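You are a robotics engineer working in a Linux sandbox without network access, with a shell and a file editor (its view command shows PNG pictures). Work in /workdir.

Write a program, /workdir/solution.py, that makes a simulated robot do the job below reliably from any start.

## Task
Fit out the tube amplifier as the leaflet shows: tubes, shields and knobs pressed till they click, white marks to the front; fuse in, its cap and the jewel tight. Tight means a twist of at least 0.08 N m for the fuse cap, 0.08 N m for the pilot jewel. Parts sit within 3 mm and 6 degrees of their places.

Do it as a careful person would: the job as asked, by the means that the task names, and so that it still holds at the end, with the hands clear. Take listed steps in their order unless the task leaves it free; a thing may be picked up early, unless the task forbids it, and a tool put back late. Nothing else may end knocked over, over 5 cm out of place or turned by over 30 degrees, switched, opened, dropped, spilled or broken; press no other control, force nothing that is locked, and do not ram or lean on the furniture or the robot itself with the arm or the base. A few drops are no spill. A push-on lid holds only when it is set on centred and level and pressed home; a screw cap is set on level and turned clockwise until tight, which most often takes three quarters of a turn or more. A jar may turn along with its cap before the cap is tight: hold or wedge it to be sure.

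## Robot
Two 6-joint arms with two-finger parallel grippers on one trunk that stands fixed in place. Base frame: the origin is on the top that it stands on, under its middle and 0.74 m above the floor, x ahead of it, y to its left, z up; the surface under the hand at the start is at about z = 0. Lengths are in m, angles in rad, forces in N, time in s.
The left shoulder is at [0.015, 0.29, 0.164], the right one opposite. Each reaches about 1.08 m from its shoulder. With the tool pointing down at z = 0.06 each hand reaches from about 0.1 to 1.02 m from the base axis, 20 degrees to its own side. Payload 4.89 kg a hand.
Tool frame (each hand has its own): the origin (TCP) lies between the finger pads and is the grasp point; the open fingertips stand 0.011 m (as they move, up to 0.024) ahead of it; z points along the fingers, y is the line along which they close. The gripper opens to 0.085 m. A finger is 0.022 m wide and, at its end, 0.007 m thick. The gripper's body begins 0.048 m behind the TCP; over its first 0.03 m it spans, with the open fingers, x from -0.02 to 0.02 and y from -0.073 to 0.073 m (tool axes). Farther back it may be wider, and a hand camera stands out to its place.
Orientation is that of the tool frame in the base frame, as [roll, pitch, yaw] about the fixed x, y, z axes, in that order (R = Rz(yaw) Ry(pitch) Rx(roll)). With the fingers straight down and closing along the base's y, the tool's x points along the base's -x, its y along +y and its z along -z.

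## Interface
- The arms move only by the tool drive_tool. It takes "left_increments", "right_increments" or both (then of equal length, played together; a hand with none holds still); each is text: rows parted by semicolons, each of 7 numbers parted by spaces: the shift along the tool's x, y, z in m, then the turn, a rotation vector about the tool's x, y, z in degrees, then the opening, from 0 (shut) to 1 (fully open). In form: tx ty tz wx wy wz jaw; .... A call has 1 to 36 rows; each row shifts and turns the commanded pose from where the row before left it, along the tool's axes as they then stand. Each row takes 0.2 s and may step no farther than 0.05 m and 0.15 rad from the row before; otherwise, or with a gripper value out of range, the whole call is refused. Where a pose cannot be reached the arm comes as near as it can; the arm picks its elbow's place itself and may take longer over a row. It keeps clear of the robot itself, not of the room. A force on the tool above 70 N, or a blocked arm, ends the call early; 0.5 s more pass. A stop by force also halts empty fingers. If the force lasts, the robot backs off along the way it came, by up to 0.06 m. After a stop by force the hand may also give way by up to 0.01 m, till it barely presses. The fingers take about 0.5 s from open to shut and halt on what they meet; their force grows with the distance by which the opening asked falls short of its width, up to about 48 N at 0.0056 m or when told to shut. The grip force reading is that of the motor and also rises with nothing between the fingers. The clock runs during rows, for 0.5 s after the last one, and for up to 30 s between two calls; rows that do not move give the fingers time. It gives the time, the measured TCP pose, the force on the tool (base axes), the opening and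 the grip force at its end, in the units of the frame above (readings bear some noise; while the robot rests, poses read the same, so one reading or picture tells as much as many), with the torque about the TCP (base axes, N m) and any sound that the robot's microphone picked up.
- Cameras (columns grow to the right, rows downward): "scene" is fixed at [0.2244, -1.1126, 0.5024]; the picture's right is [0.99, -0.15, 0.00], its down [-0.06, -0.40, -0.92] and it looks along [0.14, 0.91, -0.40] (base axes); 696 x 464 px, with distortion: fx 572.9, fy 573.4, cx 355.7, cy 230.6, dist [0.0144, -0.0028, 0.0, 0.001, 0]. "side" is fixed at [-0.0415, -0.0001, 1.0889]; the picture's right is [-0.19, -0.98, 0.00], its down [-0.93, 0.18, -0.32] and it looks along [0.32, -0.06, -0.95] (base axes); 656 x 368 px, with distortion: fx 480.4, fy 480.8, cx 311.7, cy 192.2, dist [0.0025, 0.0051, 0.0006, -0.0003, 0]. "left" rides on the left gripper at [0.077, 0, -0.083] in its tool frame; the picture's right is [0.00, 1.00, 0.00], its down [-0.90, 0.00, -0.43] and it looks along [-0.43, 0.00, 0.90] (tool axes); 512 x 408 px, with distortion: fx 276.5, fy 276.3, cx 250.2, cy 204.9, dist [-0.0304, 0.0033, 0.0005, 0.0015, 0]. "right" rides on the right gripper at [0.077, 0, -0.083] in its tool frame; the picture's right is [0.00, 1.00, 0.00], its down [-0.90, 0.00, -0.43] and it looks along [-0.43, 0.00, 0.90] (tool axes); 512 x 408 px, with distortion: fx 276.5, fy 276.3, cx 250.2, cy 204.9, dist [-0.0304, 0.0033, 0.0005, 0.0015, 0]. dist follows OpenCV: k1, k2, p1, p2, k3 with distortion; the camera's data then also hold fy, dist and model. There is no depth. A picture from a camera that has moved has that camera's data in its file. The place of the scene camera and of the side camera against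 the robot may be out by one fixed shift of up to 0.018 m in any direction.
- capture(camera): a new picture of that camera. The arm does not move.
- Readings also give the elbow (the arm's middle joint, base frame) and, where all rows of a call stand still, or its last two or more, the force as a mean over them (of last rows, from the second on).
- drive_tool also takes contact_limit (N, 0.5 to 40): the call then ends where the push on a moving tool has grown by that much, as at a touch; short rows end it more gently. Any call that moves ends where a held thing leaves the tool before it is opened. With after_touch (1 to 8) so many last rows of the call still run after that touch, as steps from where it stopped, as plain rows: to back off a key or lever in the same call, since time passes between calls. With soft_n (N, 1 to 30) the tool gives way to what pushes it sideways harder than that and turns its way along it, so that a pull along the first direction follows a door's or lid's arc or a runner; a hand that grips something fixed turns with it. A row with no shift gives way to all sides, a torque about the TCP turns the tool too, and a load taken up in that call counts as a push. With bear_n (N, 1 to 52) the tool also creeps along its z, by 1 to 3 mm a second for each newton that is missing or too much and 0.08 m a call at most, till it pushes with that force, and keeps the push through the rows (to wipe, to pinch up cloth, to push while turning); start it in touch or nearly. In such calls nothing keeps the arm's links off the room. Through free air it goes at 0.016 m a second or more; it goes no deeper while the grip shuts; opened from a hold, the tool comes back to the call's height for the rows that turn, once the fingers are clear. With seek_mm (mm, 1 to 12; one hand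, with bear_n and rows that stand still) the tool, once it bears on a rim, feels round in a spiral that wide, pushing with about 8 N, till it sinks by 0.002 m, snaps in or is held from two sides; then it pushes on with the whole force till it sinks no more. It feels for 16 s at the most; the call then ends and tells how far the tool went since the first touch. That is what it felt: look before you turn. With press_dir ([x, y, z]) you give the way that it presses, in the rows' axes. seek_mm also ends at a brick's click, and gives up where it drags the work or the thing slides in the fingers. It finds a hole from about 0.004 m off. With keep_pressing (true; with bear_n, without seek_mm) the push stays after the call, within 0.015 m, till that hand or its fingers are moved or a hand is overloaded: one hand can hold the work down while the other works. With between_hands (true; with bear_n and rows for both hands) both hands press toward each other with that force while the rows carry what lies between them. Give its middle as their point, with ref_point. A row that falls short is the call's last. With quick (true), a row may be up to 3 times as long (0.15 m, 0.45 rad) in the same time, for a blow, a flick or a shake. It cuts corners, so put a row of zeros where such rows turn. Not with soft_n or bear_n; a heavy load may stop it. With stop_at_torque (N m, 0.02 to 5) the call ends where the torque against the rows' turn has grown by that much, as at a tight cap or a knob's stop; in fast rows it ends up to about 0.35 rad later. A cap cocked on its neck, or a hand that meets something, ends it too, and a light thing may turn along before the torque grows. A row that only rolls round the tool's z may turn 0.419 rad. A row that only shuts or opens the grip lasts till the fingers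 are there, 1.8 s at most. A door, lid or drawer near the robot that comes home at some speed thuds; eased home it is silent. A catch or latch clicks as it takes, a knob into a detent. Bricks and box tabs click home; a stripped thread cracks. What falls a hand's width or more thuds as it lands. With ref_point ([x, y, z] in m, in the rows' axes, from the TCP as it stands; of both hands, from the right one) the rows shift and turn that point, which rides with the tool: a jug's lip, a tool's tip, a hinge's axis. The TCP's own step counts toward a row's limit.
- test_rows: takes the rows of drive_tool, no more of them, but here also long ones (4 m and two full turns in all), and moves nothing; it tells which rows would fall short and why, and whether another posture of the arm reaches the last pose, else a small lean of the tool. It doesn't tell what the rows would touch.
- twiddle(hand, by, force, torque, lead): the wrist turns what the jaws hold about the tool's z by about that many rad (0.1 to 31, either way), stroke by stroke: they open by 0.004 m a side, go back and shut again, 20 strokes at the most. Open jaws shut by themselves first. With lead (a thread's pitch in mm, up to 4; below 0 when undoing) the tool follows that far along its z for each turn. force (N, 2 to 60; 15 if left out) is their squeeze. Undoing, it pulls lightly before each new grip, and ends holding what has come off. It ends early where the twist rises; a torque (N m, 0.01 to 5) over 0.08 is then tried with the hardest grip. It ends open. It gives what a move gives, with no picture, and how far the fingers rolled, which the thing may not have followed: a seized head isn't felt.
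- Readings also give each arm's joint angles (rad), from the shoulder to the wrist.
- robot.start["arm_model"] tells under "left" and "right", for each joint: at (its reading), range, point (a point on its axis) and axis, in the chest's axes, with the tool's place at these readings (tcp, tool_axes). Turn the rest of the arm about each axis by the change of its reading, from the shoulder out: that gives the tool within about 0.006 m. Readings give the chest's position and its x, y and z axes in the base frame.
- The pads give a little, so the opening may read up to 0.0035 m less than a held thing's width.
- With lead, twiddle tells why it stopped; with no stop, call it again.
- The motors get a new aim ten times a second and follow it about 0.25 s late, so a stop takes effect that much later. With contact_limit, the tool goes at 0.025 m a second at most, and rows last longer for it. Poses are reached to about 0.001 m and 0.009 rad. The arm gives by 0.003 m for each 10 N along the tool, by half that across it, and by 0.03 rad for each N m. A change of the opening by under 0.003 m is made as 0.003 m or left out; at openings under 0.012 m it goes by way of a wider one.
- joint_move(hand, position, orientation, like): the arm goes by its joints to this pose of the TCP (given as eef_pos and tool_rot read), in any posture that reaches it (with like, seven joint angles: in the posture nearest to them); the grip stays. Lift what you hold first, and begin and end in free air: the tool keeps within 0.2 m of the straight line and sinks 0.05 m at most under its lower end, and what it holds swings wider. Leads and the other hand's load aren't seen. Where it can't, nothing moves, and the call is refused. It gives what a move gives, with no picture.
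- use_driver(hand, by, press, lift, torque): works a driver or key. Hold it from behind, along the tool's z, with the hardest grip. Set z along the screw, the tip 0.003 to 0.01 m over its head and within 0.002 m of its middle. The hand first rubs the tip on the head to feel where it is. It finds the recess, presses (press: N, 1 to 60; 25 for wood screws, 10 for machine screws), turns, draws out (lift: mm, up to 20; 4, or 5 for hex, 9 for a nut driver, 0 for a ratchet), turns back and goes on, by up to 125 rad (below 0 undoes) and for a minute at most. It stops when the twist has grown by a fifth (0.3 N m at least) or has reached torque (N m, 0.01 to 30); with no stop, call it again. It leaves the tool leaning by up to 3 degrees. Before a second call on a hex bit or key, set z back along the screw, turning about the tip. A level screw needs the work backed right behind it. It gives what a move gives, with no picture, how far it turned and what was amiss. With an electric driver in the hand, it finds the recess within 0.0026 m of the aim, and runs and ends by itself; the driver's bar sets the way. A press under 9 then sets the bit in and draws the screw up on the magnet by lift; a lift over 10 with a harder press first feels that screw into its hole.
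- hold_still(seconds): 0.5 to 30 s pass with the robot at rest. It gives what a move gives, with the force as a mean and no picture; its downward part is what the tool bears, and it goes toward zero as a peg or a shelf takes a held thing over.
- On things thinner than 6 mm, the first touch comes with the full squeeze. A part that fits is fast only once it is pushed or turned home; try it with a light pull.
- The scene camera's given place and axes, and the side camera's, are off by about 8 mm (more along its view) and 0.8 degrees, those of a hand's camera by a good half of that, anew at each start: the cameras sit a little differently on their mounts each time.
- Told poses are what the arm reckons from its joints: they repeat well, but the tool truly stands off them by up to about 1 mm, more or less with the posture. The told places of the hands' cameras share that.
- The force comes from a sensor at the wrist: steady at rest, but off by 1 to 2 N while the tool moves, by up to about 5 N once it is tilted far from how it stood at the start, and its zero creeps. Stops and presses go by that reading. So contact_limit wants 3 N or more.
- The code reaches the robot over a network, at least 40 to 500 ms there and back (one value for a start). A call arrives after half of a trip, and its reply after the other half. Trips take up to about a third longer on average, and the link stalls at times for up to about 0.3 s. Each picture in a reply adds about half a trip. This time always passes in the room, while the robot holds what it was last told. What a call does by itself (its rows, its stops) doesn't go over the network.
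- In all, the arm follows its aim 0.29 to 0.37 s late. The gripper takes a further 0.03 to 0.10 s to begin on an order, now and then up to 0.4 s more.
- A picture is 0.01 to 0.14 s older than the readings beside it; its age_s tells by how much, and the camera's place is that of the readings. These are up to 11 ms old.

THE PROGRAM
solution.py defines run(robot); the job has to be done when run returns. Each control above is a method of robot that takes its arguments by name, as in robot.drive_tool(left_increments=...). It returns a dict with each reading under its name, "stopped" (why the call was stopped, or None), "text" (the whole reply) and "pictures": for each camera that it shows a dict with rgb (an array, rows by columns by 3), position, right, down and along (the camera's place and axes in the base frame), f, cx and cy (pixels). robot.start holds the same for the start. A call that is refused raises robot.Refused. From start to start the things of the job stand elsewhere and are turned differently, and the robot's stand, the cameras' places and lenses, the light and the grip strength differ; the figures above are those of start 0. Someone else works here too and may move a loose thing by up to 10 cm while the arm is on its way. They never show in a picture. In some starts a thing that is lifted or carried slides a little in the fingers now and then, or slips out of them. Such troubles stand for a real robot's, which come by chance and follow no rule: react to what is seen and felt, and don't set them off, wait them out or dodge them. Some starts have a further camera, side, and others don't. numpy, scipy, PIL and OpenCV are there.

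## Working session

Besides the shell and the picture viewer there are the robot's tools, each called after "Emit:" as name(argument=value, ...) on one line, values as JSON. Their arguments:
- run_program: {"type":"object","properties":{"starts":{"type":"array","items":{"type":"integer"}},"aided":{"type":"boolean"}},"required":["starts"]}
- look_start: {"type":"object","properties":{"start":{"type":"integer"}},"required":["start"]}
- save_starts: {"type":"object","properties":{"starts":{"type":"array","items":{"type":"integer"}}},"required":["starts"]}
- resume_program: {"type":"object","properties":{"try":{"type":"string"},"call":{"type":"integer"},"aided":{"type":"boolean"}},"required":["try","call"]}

Start 0 reads:
time_s: 0.0
left_eef_pos: [0.5508, 0.1072, 0.33]
left_tool_rot: [-3.142, 0.0, -3.141]
left_contact_force: [0.1, 0.0, 0.0]
left_wrist_torque: [0.0, 0.02, 0.0]
left_opening: 0.0851
left_gripper_force: 0.0
left_joint angles: [0.335, 0.176, 0.0, 1.422, 1.599, 1.571, 0.335]
left_elbow: [0.128, 0.389, 0.5821]
right_eef_pos: [0.4807, -0.3801, 0.2982]
right_tool_rot: [-3.138, 0.002, 3.142]
right_contact_force: [0.1, 0.1, -0.2]
right_wrist_torque: [-0.02, 0.02, 0.0]
right_opening: 0.0851
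right_gripper_force: 0.1
right_joint angles: [-0.227, -0.213, 0.0, 1.883, 1.674, 1.573, -0.227]
right_elbow: [-0.0262, -0.3928, 0.5789]
chest position: [0.0, 0.0, 0.1639]
chest axes: [[1.0, -0.0002, 0.0], [0.0002, 1.0, 0.0], [0.0, 0.0, 1.0]]
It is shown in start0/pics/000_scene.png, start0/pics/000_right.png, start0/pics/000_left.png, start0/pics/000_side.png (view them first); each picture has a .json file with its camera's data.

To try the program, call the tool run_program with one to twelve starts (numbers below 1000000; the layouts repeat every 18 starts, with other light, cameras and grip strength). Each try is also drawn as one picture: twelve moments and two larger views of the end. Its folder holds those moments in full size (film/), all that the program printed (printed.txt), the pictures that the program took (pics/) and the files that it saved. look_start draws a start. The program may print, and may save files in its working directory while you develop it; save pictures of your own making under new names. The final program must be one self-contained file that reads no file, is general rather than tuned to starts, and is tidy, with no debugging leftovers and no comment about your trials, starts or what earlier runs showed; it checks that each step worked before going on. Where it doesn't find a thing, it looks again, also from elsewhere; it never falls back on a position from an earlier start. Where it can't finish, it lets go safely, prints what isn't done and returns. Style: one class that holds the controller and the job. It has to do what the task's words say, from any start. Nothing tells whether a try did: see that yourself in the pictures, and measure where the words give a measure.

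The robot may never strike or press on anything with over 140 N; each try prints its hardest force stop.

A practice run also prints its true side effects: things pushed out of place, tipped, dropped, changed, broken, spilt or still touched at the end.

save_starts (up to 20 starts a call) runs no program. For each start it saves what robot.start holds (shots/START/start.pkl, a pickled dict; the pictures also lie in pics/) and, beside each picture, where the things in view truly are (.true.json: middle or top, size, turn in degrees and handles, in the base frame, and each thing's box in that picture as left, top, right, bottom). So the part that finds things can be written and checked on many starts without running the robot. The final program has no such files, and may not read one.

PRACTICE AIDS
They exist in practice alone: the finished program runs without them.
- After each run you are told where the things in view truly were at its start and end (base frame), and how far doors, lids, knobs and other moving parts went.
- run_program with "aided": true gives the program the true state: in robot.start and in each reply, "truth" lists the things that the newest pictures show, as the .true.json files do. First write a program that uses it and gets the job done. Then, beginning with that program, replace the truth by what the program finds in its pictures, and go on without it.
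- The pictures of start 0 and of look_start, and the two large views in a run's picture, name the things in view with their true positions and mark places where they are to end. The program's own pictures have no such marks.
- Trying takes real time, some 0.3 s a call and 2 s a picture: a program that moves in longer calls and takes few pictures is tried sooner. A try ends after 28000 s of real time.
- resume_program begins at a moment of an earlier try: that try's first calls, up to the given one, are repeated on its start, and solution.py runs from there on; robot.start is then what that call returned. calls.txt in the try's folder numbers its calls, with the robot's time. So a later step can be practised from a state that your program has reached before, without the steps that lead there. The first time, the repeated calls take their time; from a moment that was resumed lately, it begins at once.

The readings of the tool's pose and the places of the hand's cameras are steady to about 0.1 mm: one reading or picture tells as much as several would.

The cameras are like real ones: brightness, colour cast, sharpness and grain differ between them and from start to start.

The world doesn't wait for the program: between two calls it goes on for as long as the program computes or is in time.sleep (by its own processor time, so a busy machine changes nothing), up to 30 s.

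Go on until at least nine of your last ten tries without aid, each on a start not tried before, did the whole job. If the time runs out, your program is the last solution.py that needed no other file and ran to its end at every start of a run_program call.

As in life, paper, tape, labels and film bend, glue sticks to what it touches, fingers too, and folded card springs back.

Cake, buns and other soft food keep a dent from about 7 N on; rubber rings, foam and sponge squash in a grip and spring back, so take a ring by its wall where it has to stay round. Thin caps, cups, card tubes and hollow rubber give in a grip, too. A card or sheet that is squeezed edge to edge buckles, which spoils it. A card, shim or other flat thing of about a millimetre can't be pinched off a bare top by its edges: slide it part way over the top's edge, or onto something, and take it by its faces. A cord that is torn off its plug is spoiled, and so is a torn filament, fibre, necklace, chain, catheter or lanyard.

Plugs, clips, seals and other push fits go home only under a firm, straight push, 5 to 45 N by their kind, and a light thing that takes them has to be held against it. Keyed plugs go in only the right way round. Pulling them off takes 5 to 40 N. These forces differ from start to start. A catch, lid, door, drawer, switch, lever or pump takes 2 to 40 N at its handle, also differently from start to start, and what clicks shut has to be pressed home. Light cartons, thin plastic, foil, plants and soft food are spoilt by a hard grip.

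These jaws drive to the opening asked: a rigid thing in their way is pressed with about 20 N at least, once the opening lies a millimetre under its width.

```bash
cd /workdir && ls -laR . | head -60 && cat start0/pics/*.json
```

```text
.:
total 16
drwxr-xr-x  4 agent agent 4096 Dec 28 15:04 .
drwxr-xr-x 22 root  root  4096 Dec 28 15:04 ..
drwxr-xr-x  2 agent agent 4096 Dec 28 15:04 pics
drwxr-xr-x  3 agent agent 4096 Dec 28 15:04 start0

./pics:
total 8
drwxr-xr-x 2 agent agent 4096 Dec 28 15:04 .
drwxr-xr-x 4 agent agent 4096 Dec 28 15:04 ..

./start0:
total 12
drwxr-xr-x 3 agent agent 4096 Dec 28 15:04 .
drwxr-xr-x 4 agent agent 4096 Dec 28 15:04 ..
drwxr-xr-x 2 agent agent 4096 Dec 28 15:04 pics

./start0/pics:
total 1344
drwxr-xr-x 2 agent agent   4096 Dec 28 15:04 .
drwxr-xr-x 3 agent agent   4096 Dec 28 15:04 ..
-rw-r--r-- 1 agent agent    274 Jan  1  1970 000_left.json
-rw-r--r-- 1 agent agent 229875 Jan  1  1970 000_left.png
-rw-r--r-- 1 agent agent    276 Jan  1  1970 000_right.json
-rw-r--r-- 1 agent agent 264795 Jan  1  1970 000_right.png
-rw-r--r-- 1 agent agent    269 Jan  1  1970 000_scene.json
-rw-r--r-- 1 agent agent 490312 Jan  1  1970 000_scene.png
-rw-r--r-- 1 agent agent    279 Jan  1  1970 000_side.json
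-rw-r--r-- 1 agent agent 357983 Jan  1  1970 000_side.png
{"position": [0.4752, 0.1076, 0.4128], "right": [-0.0008, 1.0, -0.0005], "down": [0.9029, 0.001, 0.4298], "along": [0.4298, -0.0001, -0.9029], "f": 276.5, "cx": 250.2, "cy": 204.9, "fy": 276.3, "dist": [-0.0304, 0.0033, 0.0005, 0.0015, 0], "model": "radial", "age_s": 0.117}{"position": [0.4037, -0.3796, 0.3808], "right": [-0.0014, 1.0, -0.0024], "down": [0.9026, 0.0023, 0.4305], "along": [0.4305, -0.0016, -0.9026], "f": 276.5, "cx": 250.2, "cy": 204.9, "fy": 276.3, "dist": [-0.0304, 0.0033, 0.0005, 0.0015, 0], "model": "radial", "age_s": 0.117}{"position": [0.2244, -1.1126, 0.5024], "right": [0.9888, -0.149, 0.0], "down": [-0.06, -0.3984, -0.9153], "along": [0.1364, 0.905, -0.4029], "f": 572.9, "cx": 355.7, "cy": 230.6, "fy": 573.4, "dist": [0.0144, -0.0028, 0.0, 0.001, 0], "model": "radial", "age_s": 0.133}{"position": [-0.0415, -0.0001, 1.0889], "right": [-0.1884, -0.9821, 0.0], "down": [-0.9299, 0.1784, -0.3216], "along": [0.3159, -0.0606, -0.9469], "f": 480.4, "cx": 311.7, "cy": 192.2, "fy": 480.8, "dist": [0.0025, 0.0051, 0.0006, -0.0003, 0], "model": "radial", "age_s": 0.129}
```

View /workdir/start0/pics/000_scene.png

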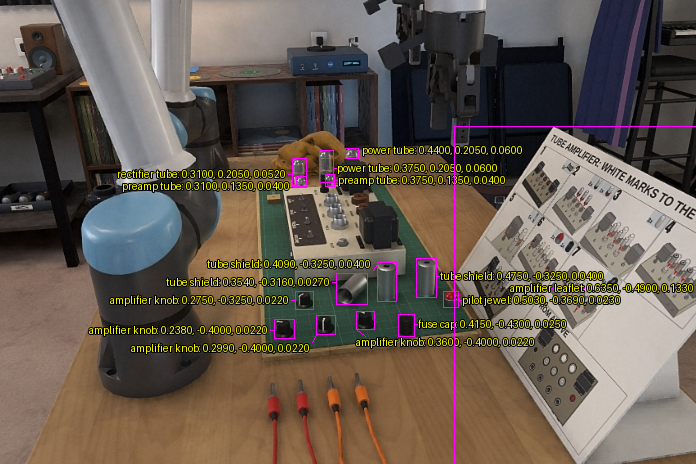

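View /workdir/start0/pics/000_right.png

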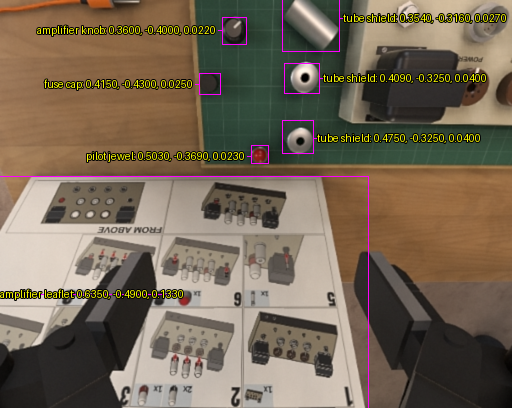

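View /workdir/start0/pics/000_left.png

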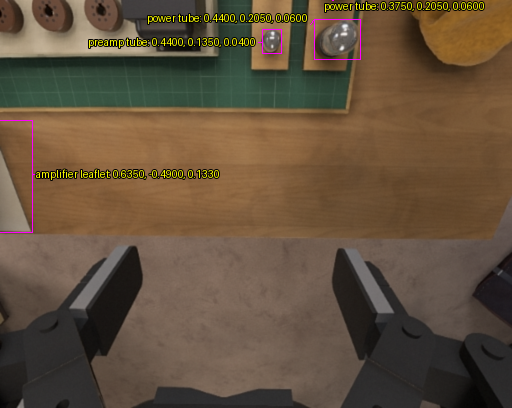

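View /workdir/start0/pics/000_side.png

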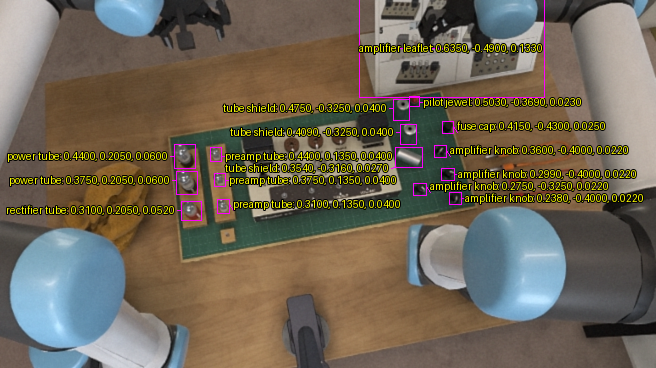

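Emit:
save_starts(starts=[0,1,2,3,4,5,6,7,8,9,10,11,12,13,14,15,16,17,18,19])

```text
shots/0: start.pkl, pics/000_scene.true.json, pics/000_right.true.json, pics/000_left.true.json, pics/000_side.true.json
shots/1: start.pkl, pics/000_scene.true.json, pics/000_right.true.json, pics/000_left.true.json, pics/000_side.true.json
shots/2: start.pkl, pics/000_scene.true.json, pics/000_right.true.json, pics/000_left.true.json, pics/000_side.true.json
shots/3: start.pkl, pics/000_scene.true.json, pics/000_right.true.json, pics/000_left.true.json, pics/000_side.true.json
shots/4: start.pkl, pics/000_scene.true.json, pics/000_right.true.json, pics/000_left.true.json, pics/000_side.true.json
shots/5: start.pkl, pics/000_scene.true.json, pics/000_right.true.json, pics/000_left.true.json, pics/000_side.true.json
shots/6: start.pkl, pics/000_scene.true.json, pics/000_right.true.json, pics/000_left.true.json, pics/000_side.true.json
shots/7: start.pkl, pics/000_scene.true.json, pics/000_right.true.json, pics/000_left.true.json, pics/000_side.true.json
shots/8: start.pkl, pics/000_scene.true.json, pics/000_right.true.json, pics/000_left.true.json, pics/000_side.true.json
shots/9: start.pkl, pics/000_scene.true.json, pics/000_right.true.json, pics/000_left.true.json, pics/000_side.true.json
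shots/10: start.pkl, pics/000_scene.true.json, pics/000_right.true.json, pics/000_left.true.json, pics/000_side.true.json
shots/11: start.pkl, pics/000_scene.true.json, pics/000_right.true.json, pics/000_left.true.json, pics/000_side.true.json
shots/12: start.pkl, pics/000_scene.true.json, pics/000_right.true.json, pics/000_left.true.json, pics/000_side.true.json
shots/13: start.pkl, pics/000_scene.true.json, pics/000_right.true.json, pics/000_left.true.json, pics/000_side.true.json
shots/14: start.pkl, pics/000_scene.true.json, pics/000_right.true.json, pics/000_left.true.json, pics/000_side.true.json
shots/15: start.pkl, pics/000_scene.true.json, pics/000_right.true.json, pics/000_left.true.json, pics/000_side.true.json
shots/16: start.pkl, pics/000_scene.true.json, pics/000_right.true.json, pics/000_left.true.json, pics/000_side.true.json
shots/17: start.pkl, pics/000_scene.true.json, pics/000_right.true.json, pics/000_left.true.json, pics/000_side.true.json
shots/18: start.pkl, pics/000_scene.true.json, pics/000_right.true.json, pics/000_left.true.json, pics/000_side.true.json
shots/19: start.pkl, pics/000_scene.true.json, pics/000_right.true.json, pics/000_left.true.json, pics/000_side.true.json
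```

Emit:
look_start(start=1)

```text
time_s: 0.0
left_eef_pos: [0.4925, 0.2688, 0.3888]
left_tool_rot: [3.141, 0.0, -3.141]
left_contact_force: [0.3, 0.3, -0.2]
left_wrist_torque: [-0.05, 0.05, 0.01]
left_opening: 0.0851
left_gripper_force: 0.0
left_joint angles: [0.04, -0.12, 0.0, 1.578, 1.456, 1.571, 0.04]
left_elbow: [0.0082, 0.4148, 0.586]
right_eef_pos: [0.5296, -0.1851, 0.3554]
right_tool_rot: [-3.142, 0.0, -3.142]
right_contact_force: [-0.1, -0.3, 0.0]
right_wrist_torque: [0.05, 0.0, 0.0]
right_opening: 0.0851
right_gripper_force: 0.0
right_joint angles: [0.206, 0.037, 0.0, 1.511, 1.548, 1.569, 0.204]
right_elbow: [0.0739, -0.4101, 0.5892]
chest position: [-0.0, 0.0001, 0.164]
chest axes: [[1.0, 0.0, 0.0], [0.0, 1.0, 0.0], [0.0, 0.0, 1.0]]
pictures: runs/002_start1/pics/000_scene.png, runs/002_start1/pics/000_right.png, runs/002_start1/pics/000_left.png, runs/002_start1/pics/000_side.png
```

```bash
cd /workdir && ls . shots/0 shots/0/pics runs runs/* && cat shots/0/pics/000_side.true.json && nproc && free -g && python3 -c "import cv2, scipy, numpy; print(cv2.__version__, scipy.__version__, numpy.__version__)"; pip list 2>/dev/null
```

```text
.:
pics
runs
shots
start0

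runs:
002_start1

runs/002_start1:
pics

shots/0:
pics
start.pkl

shots/0/pics:
000_left.json
000_left.png
000_left.true.json
000_right.json
000_right.png
000_right.true.json
000_scene.json
000_scene.png
000_scene.true.json
000_side.json
000_side.png
000_side.true.json
{"time_s": 0.0, "things": [{"name": "rectifier tube", "centre": [0.31, 0.205, 0.052], "size": [0.033, 0.033, 0.076], "yaw": -40.0, "tilt": 0, "foot_top_z": [0.015, 0.09], "box": [181, 201, 201, 220]}, {"name": "power tube", "centre": [0.44, 0.205, 0.06], "size": [0.033, 0.033, 0.092], "yaw": -150.0, "tilt": 0, "foot_top_z": [0.015, 0.106], "box": [174, 144, 195, 168]}, {"name": "power tube", "centre": [0.375, 0.205, 0.06], "size": [0.033, 0.033, 0.092], "yaw": -65.0, "tilt": 0, "foot_top_z": [0.015, 0.106], "box": [176, 171, 197, 194]}, {"name": "preamp tube", "centre": [0.44, 0.135, 0.04], "size": [0.021, 0.021, 0.056], "yaw": -90.0, "tilt": 0, "foot_top_z": [0.012, 0.068], "box": [210, 147, 221, 161]}, {"name": "tube shield", "centre": [0.475, -0.325, 0.04], "size": [0.03, 0.03, 0.055], "yaw": -90.0, "tilt": 0, "foot_top_z": [0.012, 0.067], "box": [393, 99, 409, 120]}, {"name": "preamp tube", "centre": [0.375, 0.135, 0.04], "size": [0.021, 0.021, 0.056], "yaw": -90.0, "tilt": 0, "foot_top_z": [0.012, 0.068], "box": [214, 173, 225, 186]}, {"name": "tube shield", "centre": [0.409, -0.325, 0.04], "size": [0.03, 0.03, 0.055], "yaw": -90.0, "tilt": 0, "foot_top_z": [0.012, 0.067], "box": [400, 124, 416, 144]}, {"name": "preamp tube", "centre": [0.31, 0.135, 0.04], "size": [0.021, 0.021, 0.056], "yaw": -90.0, "tilt": 0, "foot_top_z": [0.012, 0.068], "box": [217, 199, 229, 213]}, {"name": "tube shield", "centre": [0.354, -0.316, 0.027], "size": [0.03, 0.03, 0.055], "yaw": 53.0, "tilt": 90, "foot_top_z": [0.012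, 0.042], "box": [395, 147, 422, 167]}, {"name": "fuse cap", "centre": [0.415, -0.43, 0.025], "size": [0.021, 0.021, 0.025], "yaw": -93.0, "tilt": 0, "foot_top_z": [0.012, 0.037], "box": [442, 121, 453, 133]}, {"name": "pilot jewel", "centre": [0.503, -0.369, 0.023], "size": [0.022, 0.021, 0.022], "yaw": -120.0, "tilt": 0, "foot_top_z": [0.012, 0.035], "box": [409, 96, 419, 106]}, {"name": "amplifier knob", "centre": [0.275, -0.325, 0.022], "size": [0.028, 0.028, 0.019], "yaw": -55.0, "tilt": 0, "foot_top_z": [0.012, 0.031], "box": [413, 183, 426, 195]}, {"name": "amplifier knob", "centre": [0.36, -0.4, 0.022], "size": [0.028, 0.028, 0.019], "yaw": -140.0, "tilt": 0, "foot_top_z": [0.012, 0.031], "box": [434, 145, 446, 157]}, {"name": "amplifier knob", "centre": [0.299, -0.4, 0.022], "size": [0.028, 0.028, 0.019], "yaw": -20.0, "tilt": 0, "foot_top_z": [0.012, 0.031], "box": [441, 168, 454, 180]}, {"name": "amplifier knob", "centre": [0.238, -0.4, 0.022], "size": [0.028, 0.028, 0.019], "yaw": -110.0, "tilt": 0, "foot_top_z": [0.012, 0.031], "box": [449, 192, 461, 204]}, {"name": "amplifier leaflet", "centre": [0.635, -0.49, 0.133], "size": [0.42, 0.193, 0.265], "yaw": -90.0, "tilt": 0, "foot_top_z": [0.0, 0.265], "box": [359, -4, 544, 97]}]}2
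               total        used        free      shared  buff/cache   available
Mem:               3           0           3           0           0           3
Swap:              0           0           0
4.12.0 1.16.1 2.3.5
```

```bash
cd /workdir && python3 -c "
import pickle
d=pickle.load(open('shots/0/start.pkl','rb'))
for k,v in d.items():
    if k=='pictures':
        for c,p in v.items(): print(c,{a:(b if a!='rgb' else b.shape) for a,b in p.items()})
    else: print(k,':',v)
"
```

```text
stopped : None
text : time_s: 0.0
left_eef_pos: [0.5508, 0.1072, 0.33]
left_tool_rot: [-3.142, 0.0, -3.141]
left_contact_force: [0.1, 0.0, 0.0]
left_wrist_torque: [0.0, 0.02, 0.0]
left_opening: 0.0851
left_gripper_force: 0.0
left_joint angles: [0.335, 0.176, 0.0, 1.422, 1.599, 1.571, 0.335]
left_elbow: [0.128, 0.389, 0.5821]
right_eef_pos: [0.4807, -0.3801, 0.2982]
right_tool_rot: [-3.138, 0.002, 3.142]
right_contact_force: [0.1, 0.1, -0.2]
right_wrist_torque: [-0.02, 0.02, 0.0]
right_opening: 0.0851
right_gripper_force: 0.1
right_joint angles: [-0.227, -0.213, 0.0, 1.883, 1.674, 1.573, -0.227]
right_elbow: [-0.0262, -0.3928, 0.5789]
chest position: [0.0, 0.0, 0.1639]
chest axes: [[1.0, -0.0002, 0.0], [0.0002, 1.0, 0.0], [0.0, 0.0, 1.0]]
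time_s : 0.0
left_eef_pos : [0.5508, 0.1072, 0.33]
left_tool_rot : [-3.142, 0.0, -3.141]
left_contact_force : [0.1, 0.0, 0.0]
left_wrist_torque : [0.0, 0.02, 0.0]
left_opening : 0.0851
left_gripper_force : 0.0
left_joint angles : [0.335, 0.176, 0.0, 1.422, 1.599, 1.571, 0.335]
left_elbow : [0.128, 0.389, 0.5821]
right_eef_pos : [0.4807, -0.3801, 0.2982]
right_tool_rot : [-3.138, 0.002, 3.142]
right_contact_force : [0.1, 0.1, -0.2]
right_wrist_torque : [-0.02, 0.02, 0.0]
right_opening : 0.0851
right_gripper_force : 0.1
right_joint angles : [-0.227, -0.213, 0.0, 1.883, 1.674, 1.573, -0.227]
right_elbow : [-0.0262, -0.3928, 0.5789]
chest position : [0.0, 0.0, 0.1639]
chest axes : [[1.0, -0.0002, 0.0], [0.0002, 1.0, 0.0], [0.0, 0.0, 1.0]]
scene {'position': array([ 0.2244, -1.1126,  0.5024]), 'right': array([ 0.9888, -0.149 ,  0.    ]), 'down': array([-0.06  , -0.3984, -0.9153]), 'along': array([ 0.1364,  0.905 , -0.4029]), 'f': 572.9, 'cx': 355.7, 'cy': 230.6, 'fy': 573.4, 'dist': array([ 0.0144, -0.0028,  0.    ,  0.001 ,  0.    ]), 'model': 'radial', 'age_s': 0.133, 'rgb': (464, 696, 3)}
right {'position': array([ 0.4037, -0.3796,  0.3808]), 'right': array([-0.0014,  1.    , -0.0024]), 'down': array([0.9026, 0.0023, 0.4305]), 'along': array([ 0.4305, -0.0016, -0.9026]), 'f': 276.5, 'cx': 250.2, 'cy': 204.9, 'fy': 276.3, 'dist': array([-0.0304,  0.0033,  0.0005,  0.0015,  0.    ]), 'model': 'radial', 'age_s': 0.117, 'rgb': (408, 512, 3)}
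left {'position': array([0.4752, 0.1076, 0.4128]), 'right': array([-8.e-04,  1.e+00, -5.e-04]), 'down': array([0.9029, 0.001 , 0.4298]), 'along': array([ 4.298e-01, -1.000e-04, -9.029e-01]), 'f': 276.5, 'cx': 250.2, 'cy': 204.9, 'fy': 276.3, 'dist': array([-0.0304,  0.0033,  0.0005,  0.0015,  0.    ]), 'model': 'radial', 'age_s': 0.117, 'rgb': (408, 512, 3)}
side {'position': array([-4.1500e-02, -1.0000e-04,  1.0889e+00]), 'right': array([-0.1884, -0.9821,  0.    ]), 'down': array([-0.9299,  0.1784, -0.3216]), 'along': array([ 0.3159, -0.0606, -0.9469]), 'f': 480.4, 'cx': 311.7, 'cy': 192.2, 'fy': 480.8, 'dist': array([ 0.0025,  0.0051,  0.0006, -0.0003,  0.    ]), 'model': 'radial', 'age_s': 0.129, 'rgb': (368, 656, 3)}
arm_model : {'left': {'at': [0.33475, 0.17575, 0.00017, 1.42227, 1.5989, 1.57045, 0.3351], 'range': [[-2.96706, 2.96706], [-1.65806, 1.95477], [0.0, 0.0], [0.03491, 2.86234], [-1.15192, 4.76475], [-2.96706, 2.96706], [-3.05433, 3.05433]], 'point': [[0.06, 0.42, 0.0], [0.0147, 0.2897, 0.0], [0.0147, 0.2897, 0.0], [0.1279, 0.389, 0.4185], [0.498, 0.2603, 0.4078], [0.4563, 0.1403, 0.4078], [0.5508, 0.1074, 0.3079]], 'axis': [[0.0, 0.0, -1.0], [0.3285, 0.9445, 0.0], [0.0, 0.0, 0.0], [0.3285, 0.9445, 0.0], [-0.3285, -0.9445, 0.0], [0.9445, -0.3285, 0.0009], [-0.0007, 0.0007, 1.0]], 'slides': [False, False, False, False, False, False, False], 'tcp': [0.5509, 0.1073, 0.1659], 'tool_axes': [[-1.0, -0.0003, -0.0007], [-0.0003, 1.0, -0.0007], [0.0007, -0.0007, -1.0]]}, 'right': {'at': [-0.22619, -0.21241, 0.0, 1.88391, 1.67395, 1.57324, -0.22689], 'range': [[-2.96706, 2.96706], [-1.65806, 1.95477], [0.0, 0.0], [0.03491, 2.86234], [-1.15192, 4.76475], [-2.96706, 2.96706], [-3.05433, 3.05433]], 'point': [[0.06, -0.42, 0.0], [0.0909, -0.2855, 0.0], [0.0909, -0.2855,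 0.0], [-0.0257, -0.3931, 0.4155], [0.3543, -0.4805, 0.376], [0.3828, -0.3568, 0.376], [0.4804, -0.3795, 0.2763]], 'axis': [[0.0, 0.0, 1.0], [0.2242, 0.9745, 0.0], [0.0, 0.0, 0.0], [0.2242, 0.9745, 0.0], [-0.2242, -0.9745, 0.0], [-0.9745, 0.2242, -0.0024], [0.0018, -0.0029, -1.0]], 'slides': [False, False, False, False, False, False, False], 'tcp': [0.4807, -0.3799, 0.1342], 'tool_axes': [[-1.0, -0.0008, -0.0018], [-0.0008, 1.0, -0.0029], [0.0018, -0.0029, -1.0]]}}
```

```bash
cd /workdir && cat > tabl.py <<'E'
import json,glob,pickle,sys
for s in range(20):
    th={}
    for f in sorted(glob.glob(f'shots/{s}/pics/*.true.json')):
        for t in json.load(open(f))['things']:
            th[(t['name'],tuple(t['centre']))]=t
    d=pickle.load(open(f'shots/{s}/start.pkl','rb'))
    print('==',s,d['left_eef_pos'],d['right_eef_pos'],{c:(p['rgb'].shape[:2],p['f']) for c,p in d['pictures'].items()})
    if s<int(sys.argv[1]):
      for k in sorted(th):
        t=th[k]; print('  ',t['name'],t['centre'],t['size'],t['yaw'],t['tilt'],{a:b for a,b in t.items() if a not in('name','centre','size','yaw','tilt','box','foot_top_z')})
E
python3 tabl.py 5
```

```text
== 0 [0.5508, 0.1072, 0.33] [0.4807, -0.3801, 0.2982] {'scene': ((464, 696), 572.9), 'right': ((408, 512), 276.5), 'left': ((408, 512), 276.5), 'side': ((368, 656), 480.4)}
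   amplifier knob [0.238, -0.4, 0.022] [0.028, 0.028, 0.019] -110.0 0 {}
   amplifier knob [0.275, -0.325, 0.022] [0.028, 0.028, 0.019] -55.0 0 {}
   amplifier knob [0.299, -0.4, 0.022] [0.028, 0.028, 0.019] -20.0 0 {}
   amplifier knob [0.36, -0.4, 0.022] [0.028, 0.028, 0.019] -140.0 0 {}
   amplifier leaflet [0.635, -0.49, 0.133] [0.42, 0.193, 0.265] -90.0 0 {}
   fuse cap [0.415, -0.43, 0.025] [0.021, 0.021, 0.025] -93.0 0 {}
   pilot jewel [0.503, -0.369, 0.023] [0.022, 0.021, 0.022] -120.0 0 {}
   power tube [0.375, 0.205, 0.06] [0.033, 0.033, 0.092] -65.0 0 {}
   power tube [0.44, 0.205, 0.06] [0.033, 0.033, 0.092] -150.0 0 {}
   preamp tube [0.31, 0.135, 0.04] [0.021, 0.021, 0.056] -90.0 0 {}
   preamp tube [0.375, 0.135, 0.04] [0.021, 0.021, 0.056] -90.0 0 {}
   preamp tube [0.44, 0.135, 0.04] [0.021, 0.021, 0.056] -90.0 0 {}
   rectifier tube [0.31, 0.205, 0.052] [0.033, 0.033, 0.076] -40.0 0 {}
   tube shield [0.354, -0.316, 0.027] [0.03, 0.03, 0.055] 53.0 90 {}
   tube shield [0.409, -0.325, 0.04] [0.03, 0.03, 0.055] -90.0 0 {}
   tube shield [0.475, -0.325, 0.04] [0.03, 0.03, 0.055] -90.0 0 {}
== 1 [0.4925, 0.2688, 0.3888] [0.5296, -0.1851, 0.3554] {'scene': ((464, 696), 595.0), 'right': ((408, 512), 276.5), 'left': ((408, 512), 276.5), 'side': ((368, 656), 394.9)}
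   amplifier knob [0.188, -0.3, 0.022] [0.028, 0.028, 0.019] -110.0 0 {}
   amplifier knob [0.224, -0.243, 0.022] [0.028, 0.028, 0.019] -95.0 0 {}
   amplifier knob [0.249, -0.3, 0.022] [0.028, 0.028, 0.019] -20.0 0 {}
   amplifier knob [0.325, -0.291, 0.022] [0.028, 0.028, 0.019] -146.0 0 {}
   fuse cap [0.453, -0.371, 0.01] [0.021, 0.021, 0.025] 4.0 89 {}
   glass fuse [0.195, 0.235, 0.028] [0.006, 0.006, 0.032] -90.0 0 {}
   pilot jewel [0.374, -0.346, 0.023] [0.022, 0.021, 0.022] -43.0 0 {}
   power tube [0.325, 0.305, 0.06] [0.033, 0.033, 0.092] -65.0 0 {}
   power tube [0.39, 0.305, 0.06] [0.033, 0.033, 0.092] -150.0 0 {}
   preamp tube [0.26, 0.235, 0.04] [0.021, 0.021, 0.056] -90.0 0 {}
   preamp tube [0.325, 0.235, 0.04] [0.021, 0.021, 0.056] -90.0 0 {}
   preamp tube [0.39, 0.235, 0.04] [0.021, 0.021, 0.056] -90.0 0 {}
   rectifier tube [0.26, 0.305, 0.052] [0.033, 0.033, 0.076] -40.0 0 {}
   tube shield [0.293, -0.225, 0.04] [0.03, 0.03, 0.055] -90.0 0 {}
   tube shield [0.359, -0.225, 0.04] [0.03, 0.03, 0.055] -90.0 0 {}
   tube shield [0.422, -0.24, 0.027] [0.03, 0.03, 0.055] -42.0 90 {}
== 2 [0.4628, 0.1046, 0.3837] [0.6062, -0.3644, 0.3467] {'scene': ((464, 696), 620.4), 'right': ((408, 512), 276.5), 'left': ((408, 512), 276.5), 'side': ((368, 656), 505.0)}
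   amplifier knob [0.188, -0.35, 0.022] [0.028, 0.028, 0.019] -110.0 0 {}
   amplifier knob [0.225, -0.275, 0.022] [0.028, 0.028, 0.019] -55.0 0 {}
   amplifier knob [0.249, -0.35, 0.022] [0.028, 0.028, 0.019] -20.0 0 {}
   amplifier knob [0.324, -0.368, 0.022] [0.028, 0.028, 0.019] -68.0 0 {}
   amplifier leaflet [0.585, -0.44, 0.133] [0.42, 0.193, 0.265] -90.0 0 {}
   fuse cap [0.41, -0.38, 0.025] [0.021, 0.021, 0.025] -124.0 0 {}
   pilot jewel [0.457, -0.344, 0.023] [0.022, 0.021, 0.022] -69.0 0 {}
   power tube [0.325, 0.255, 0.06] [0.033, 0.033, 0.092] -65.0 0 {}
   power tube [0.39, 0.255, 0.06] [0.033, 0.033, 0.092] -150.0 0 {}
   preamp tube [0.26, 0.185, 0.04] [0.021, 0.021, 0.056] -90.0 0 {}
   preamp tube [0.325, 0.185, 0.04] [0.021, 0.021, 0.056] -90.0 0 {}
   preamp tube [0.39, 0.185, 0.04] [0.021, 0.021, 0.056] -90.0 0 {}
   rectifier tube [0.26, 0.255, 0.052] [0.033, 0.033, 0.076] -40.0 0 {}
   tube shield [0.293, -0.275, 0.04] [0.03, 0.03, 0.055] -90.0 0 {}
   tube shield [0.359, -0.275, 0.04] [0.03, 0.03, 0.055] -90.0 0 {}
   tube shield [0.424, -0.292, 0.027] [0.03, 0.03, 0.055] 104.0 90 {}
== 3 [0.4997, 0.2565, 0.3841] [0.519, -0.2123, 0.35] {'scene': ((464, 696), 610.5), 'right': ((408, 512), 276.5), 'left': ((408, 512), 276.5), 'side': ((368, 656), 405.9)}
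   amplifier knob [0.188, -0.3, 0.022] [0.028, 0.028, 0.019] -110.0 0 {}
   amplifier knob [0.218, -0.241, 0.022] [0.028, 0.028, 0.019] 81.0 0 {}
   amplifier knob [0.249, -0.3, 0.022] [0.028, 0.028, 0.019] -20.0 0 {}
   amplifier knob [0.304, -0.318, 0.022] [0.028, 0.028, 0.019] -37.0 0 {}
   fuse cap [0.348, -0.372, 0.01] [0.021, 0.021, 0.025] 176.0 89 {}
   glass fuse [0.195, 0.235, 0.028] [0.006, 0.006, 0.032] -90.0 0 {}
   pilot jewel [0.444, -0.295, 0.023] [0.022, 0.021, 0.022] 40.0 0 {}
   power tube [0.325, 0.305, 0.06] [0.033, 0.033, 0.092] -65.0 0 {}
   power tube [0.39, 0.305, 0.06] [0.033, 0.033, 0.092] -150.0 0 {}
   preamp tube [0.26, 0.235, 0.04] [0.021, 0.021, 0.056] -90.0 0 {}
   preamp tube [0.325, 0.235, 0.04] [0.021, 0.021, 0.056] -90.0 0 {}
   preamp tube [0.39, 0.235, 0.04] [0.021, 0.021, 0.056] -90.0 0 {}
   rectifier tube [0.26, 0.305, 0.052] [0.033, 0.033, 0.076] -40.0 0 {}
   tube shield [0.293, -0.225, 0.04] [0.03, 0.03, 0.055] -90.0 0 {}
   tube shield [0.359, -0.225, 0.04] [0.03, 0.03, 0.055] -90.0 0 {}
   tube shield [0.425, -0.225, 0.04] [0.03, 0.03, 0.055] -90.0 0 {}
== 4 [0.5528, 0.0951, 0.3297] [0.591, -0.4431, 0.3134] {'scene': ((464, 696), 620.4), 'right': ((408, 512), 276.5), 'left': ((408, 512), 276.5), 'side': ((368, 656), 360.2)}
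   amplifier knob [0.238, -0.35, 0.022] [0.028, 0.028, 0.019] -110.0 0 {}
   amplifier knob [0.275, -0.275, 0.022] [0.028, 0.028, 0.019] -55.0 0 {}
   amplifier knob [0.299, -0.35, 0.022] [0.028, 0.028, 0.019] -20.0 0 {}
   amplifier knob [0.36, -0.35, 0.022] [0.028, 0.028, 0.019] -140.0 0 {}
   amplifier leaflet [0.635, -0.44, 0.133] [0.42, 0.193, 0.265] -90.0 0 {}
   fuse cap [0.504, -0.389, 0.025] [0.021, 0.021, 0.025] -123.0 0 {}
   pilot jewel [0.38, -0.394, 0.023] [0.022, 0.021, 0.022] -1.0 0 {}
   power tube [0.375, 0.255, 0.06] [0.033, 0.033, 0.092] -65.0 0 {}
   power tube [0.44, 0.255, 0.06] [0.033, 0.033, 0.092] -150.0 0 {}
   preamp tube [0.31, 0.185, 0.04] [0.021, 0.021, 0.056] -90.0 0 {}
   preamp tube [0.375, 0.185, 0.04] [0.021, 0.021, 0.056] -90.0 0 {}
   preamp tube [0.44, 0.185, 0.04] [0.021, 0.021, 0.056] -90.0 0 {}
   rectifier tube [0.31, 0.255, 0.052] [0.033, 0.033, 0.076] -40.0 0 {}
   tube shield [0.343, -0.275, 0.04] [0.03, 0.03, 0.055] -90.0 0 {}
   tube shield [0.409, -0.275, 0.04] [0.03, 0.03, 0.055] -90.0 0 {}
   tube shield [0.475, -0.275, 0.04] [0.03, 0.03, 0.055] -90.0 0 {}
== 5 [0.5614, 0.2627, 0.3436] [0.5649, -0.1988, 0.3442] {'scene': ((464, 696), 594.7), 'right': ((408, 512), 276.5), 'left': ((408, 512), 276.5), 'side': ((368, 656), 399.7)}
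== 6 [0.4784, 0.2934, 0.3563] [0.5458, -0.13, 0.3412] {'scene': ((464, 696), 548.0), 'right': ((408, 512), 276.5), 'left': ((408, 512), 276.5), 'side': ((368, 656), 463.3)}
== 7 [0.6109, 0.2258, 0.3229] [0.5726, -0.2591, 0.2972] {'scene': ((464, 696), 526.8), 'right': ((408, 512), 276.5), 'left': ((408, 512), 276.5), 'side': ((368, 656), 421.8)}
== 8 [0.5346, 0.17, 0.3858] [0.6545, -0.4329, 0.2986] {'scene': ((464, 696), 603.7), 'right': ((408, 512), 276.5), 'left': ((408, 512), 276.5), 'side': ((368, 656), 408.9)}
== 9 [0.5189, 0.2132, 0.3638] [0.5327, -0.1749, 0.3705] {'scene': ((464, 696), 620.4), 'right': ((408, 512), 276.5), 'left': ((408, 512), 276.5), 'side': ((368, 656), 425.3)}
== 10 [0.5082, 0.3821, 0.3332] [0.5449, -0.1316, 0.3183] {'scene': ((464, 696), 620.4), 'right': ((408, 512), 276.5), 'left': ((408, 512), 276.5), 'side': ((368, 656), 359.4)}
== 11 [0.5327, 0.1776, 0.325] [0.5514, -0.2723, 0.2809] {'scene': ((464, 696), 620.4), 'right': ((408, 512), 276.5), 'left': ((408, 512), 276.5), 'side': ((368, 656), 417.5)}
== 12 [0.5029, 0.4455, 0.2896] [0.56, -0.0335, 0.3302] {'scene': ((464, 696), 620.4), 'right': ((408, 512), 276.5), 'left': ((408, 512), 276.5), 'side': ((368, 656), 408.6)}
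== 13 [0.473, 0.0319, 0.388] [0.2119, -0.7792, 0.345] {'scene': ((464, 696), 620.4), 'right': ((408, 512), 276.5), 'left': ((408, 512), 276.5), 'side': ((368, 656), 339.9)}
== 14 [0.5286, 0.1872, 0.3355] [0.6021, -0.2999, 0.3309] {'scene': ((464, 696), 549.5), 'right': ((408, 512), 276.5), 'left': ((408, 512), 276.5), 'side': ((368, 656), 349.1)}
== 15 [0.4884, 0.4377, 0.317] [0.556, -0.0748, 0.3148] {'scene': ((464, 696), 574.6), 'right': ((408, 512), 276.5), 'left': ((408, 512), 276.5), 'side': ((368, 656), 488.4)}
== 16 [0.4883, 0.2755, 0.3406] [0.5499, -0.1116, 0.3463] {'scene': ((464, 696), 620.4), 'right': ((408, 512), 276.5), 'left': ((408, 512), 276.5), 'side': ((368, 656), 494.0)}
== 17 [0.6116, 0.1734, 0.3138] [0.5248, -0.3694, 0.3074] {'scene': ((464, 696), 620.4), 'right': ((408, 512), 276.5), 'left': ((408, 512), 276.5), 'side': ((368, 656), 407.8)}
== 18 [0.4715, 0.0572, 0.3893] [0.496, -0.4108, 0.3278] {'scene': ((464, 696), 609.2), 'right': ((408, 512), 276.5), 'left': ((408, 512), 276.5), 'side': ((368, 656), 492.4)}
== 19 [0.4964, 0.2621, 0.377] [0.5347, -0.1696, 0.2993] {'scene': ((464, 696), 601.5), 'right': ((408, 512), 276.5), 'left': ((408, 512), 276.5), 'side': ((368, 656), 349.7)}
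```

```bash
cd /workdir && python3 -c "
import cv2,numpy as np
for k in range(2):
  ims=[cv2.resize(cv2.imread(f'shots/{s}/pics/000_side.png'),(656,400)) for s in range(9*k,9*k+9)]
  cv2.imwrite(f'pics/side{k}.png',np.vstack([np.hstack(ims[i*3:i*3+3]) for i in range(3)]))
"
```

```text
(no output)
```

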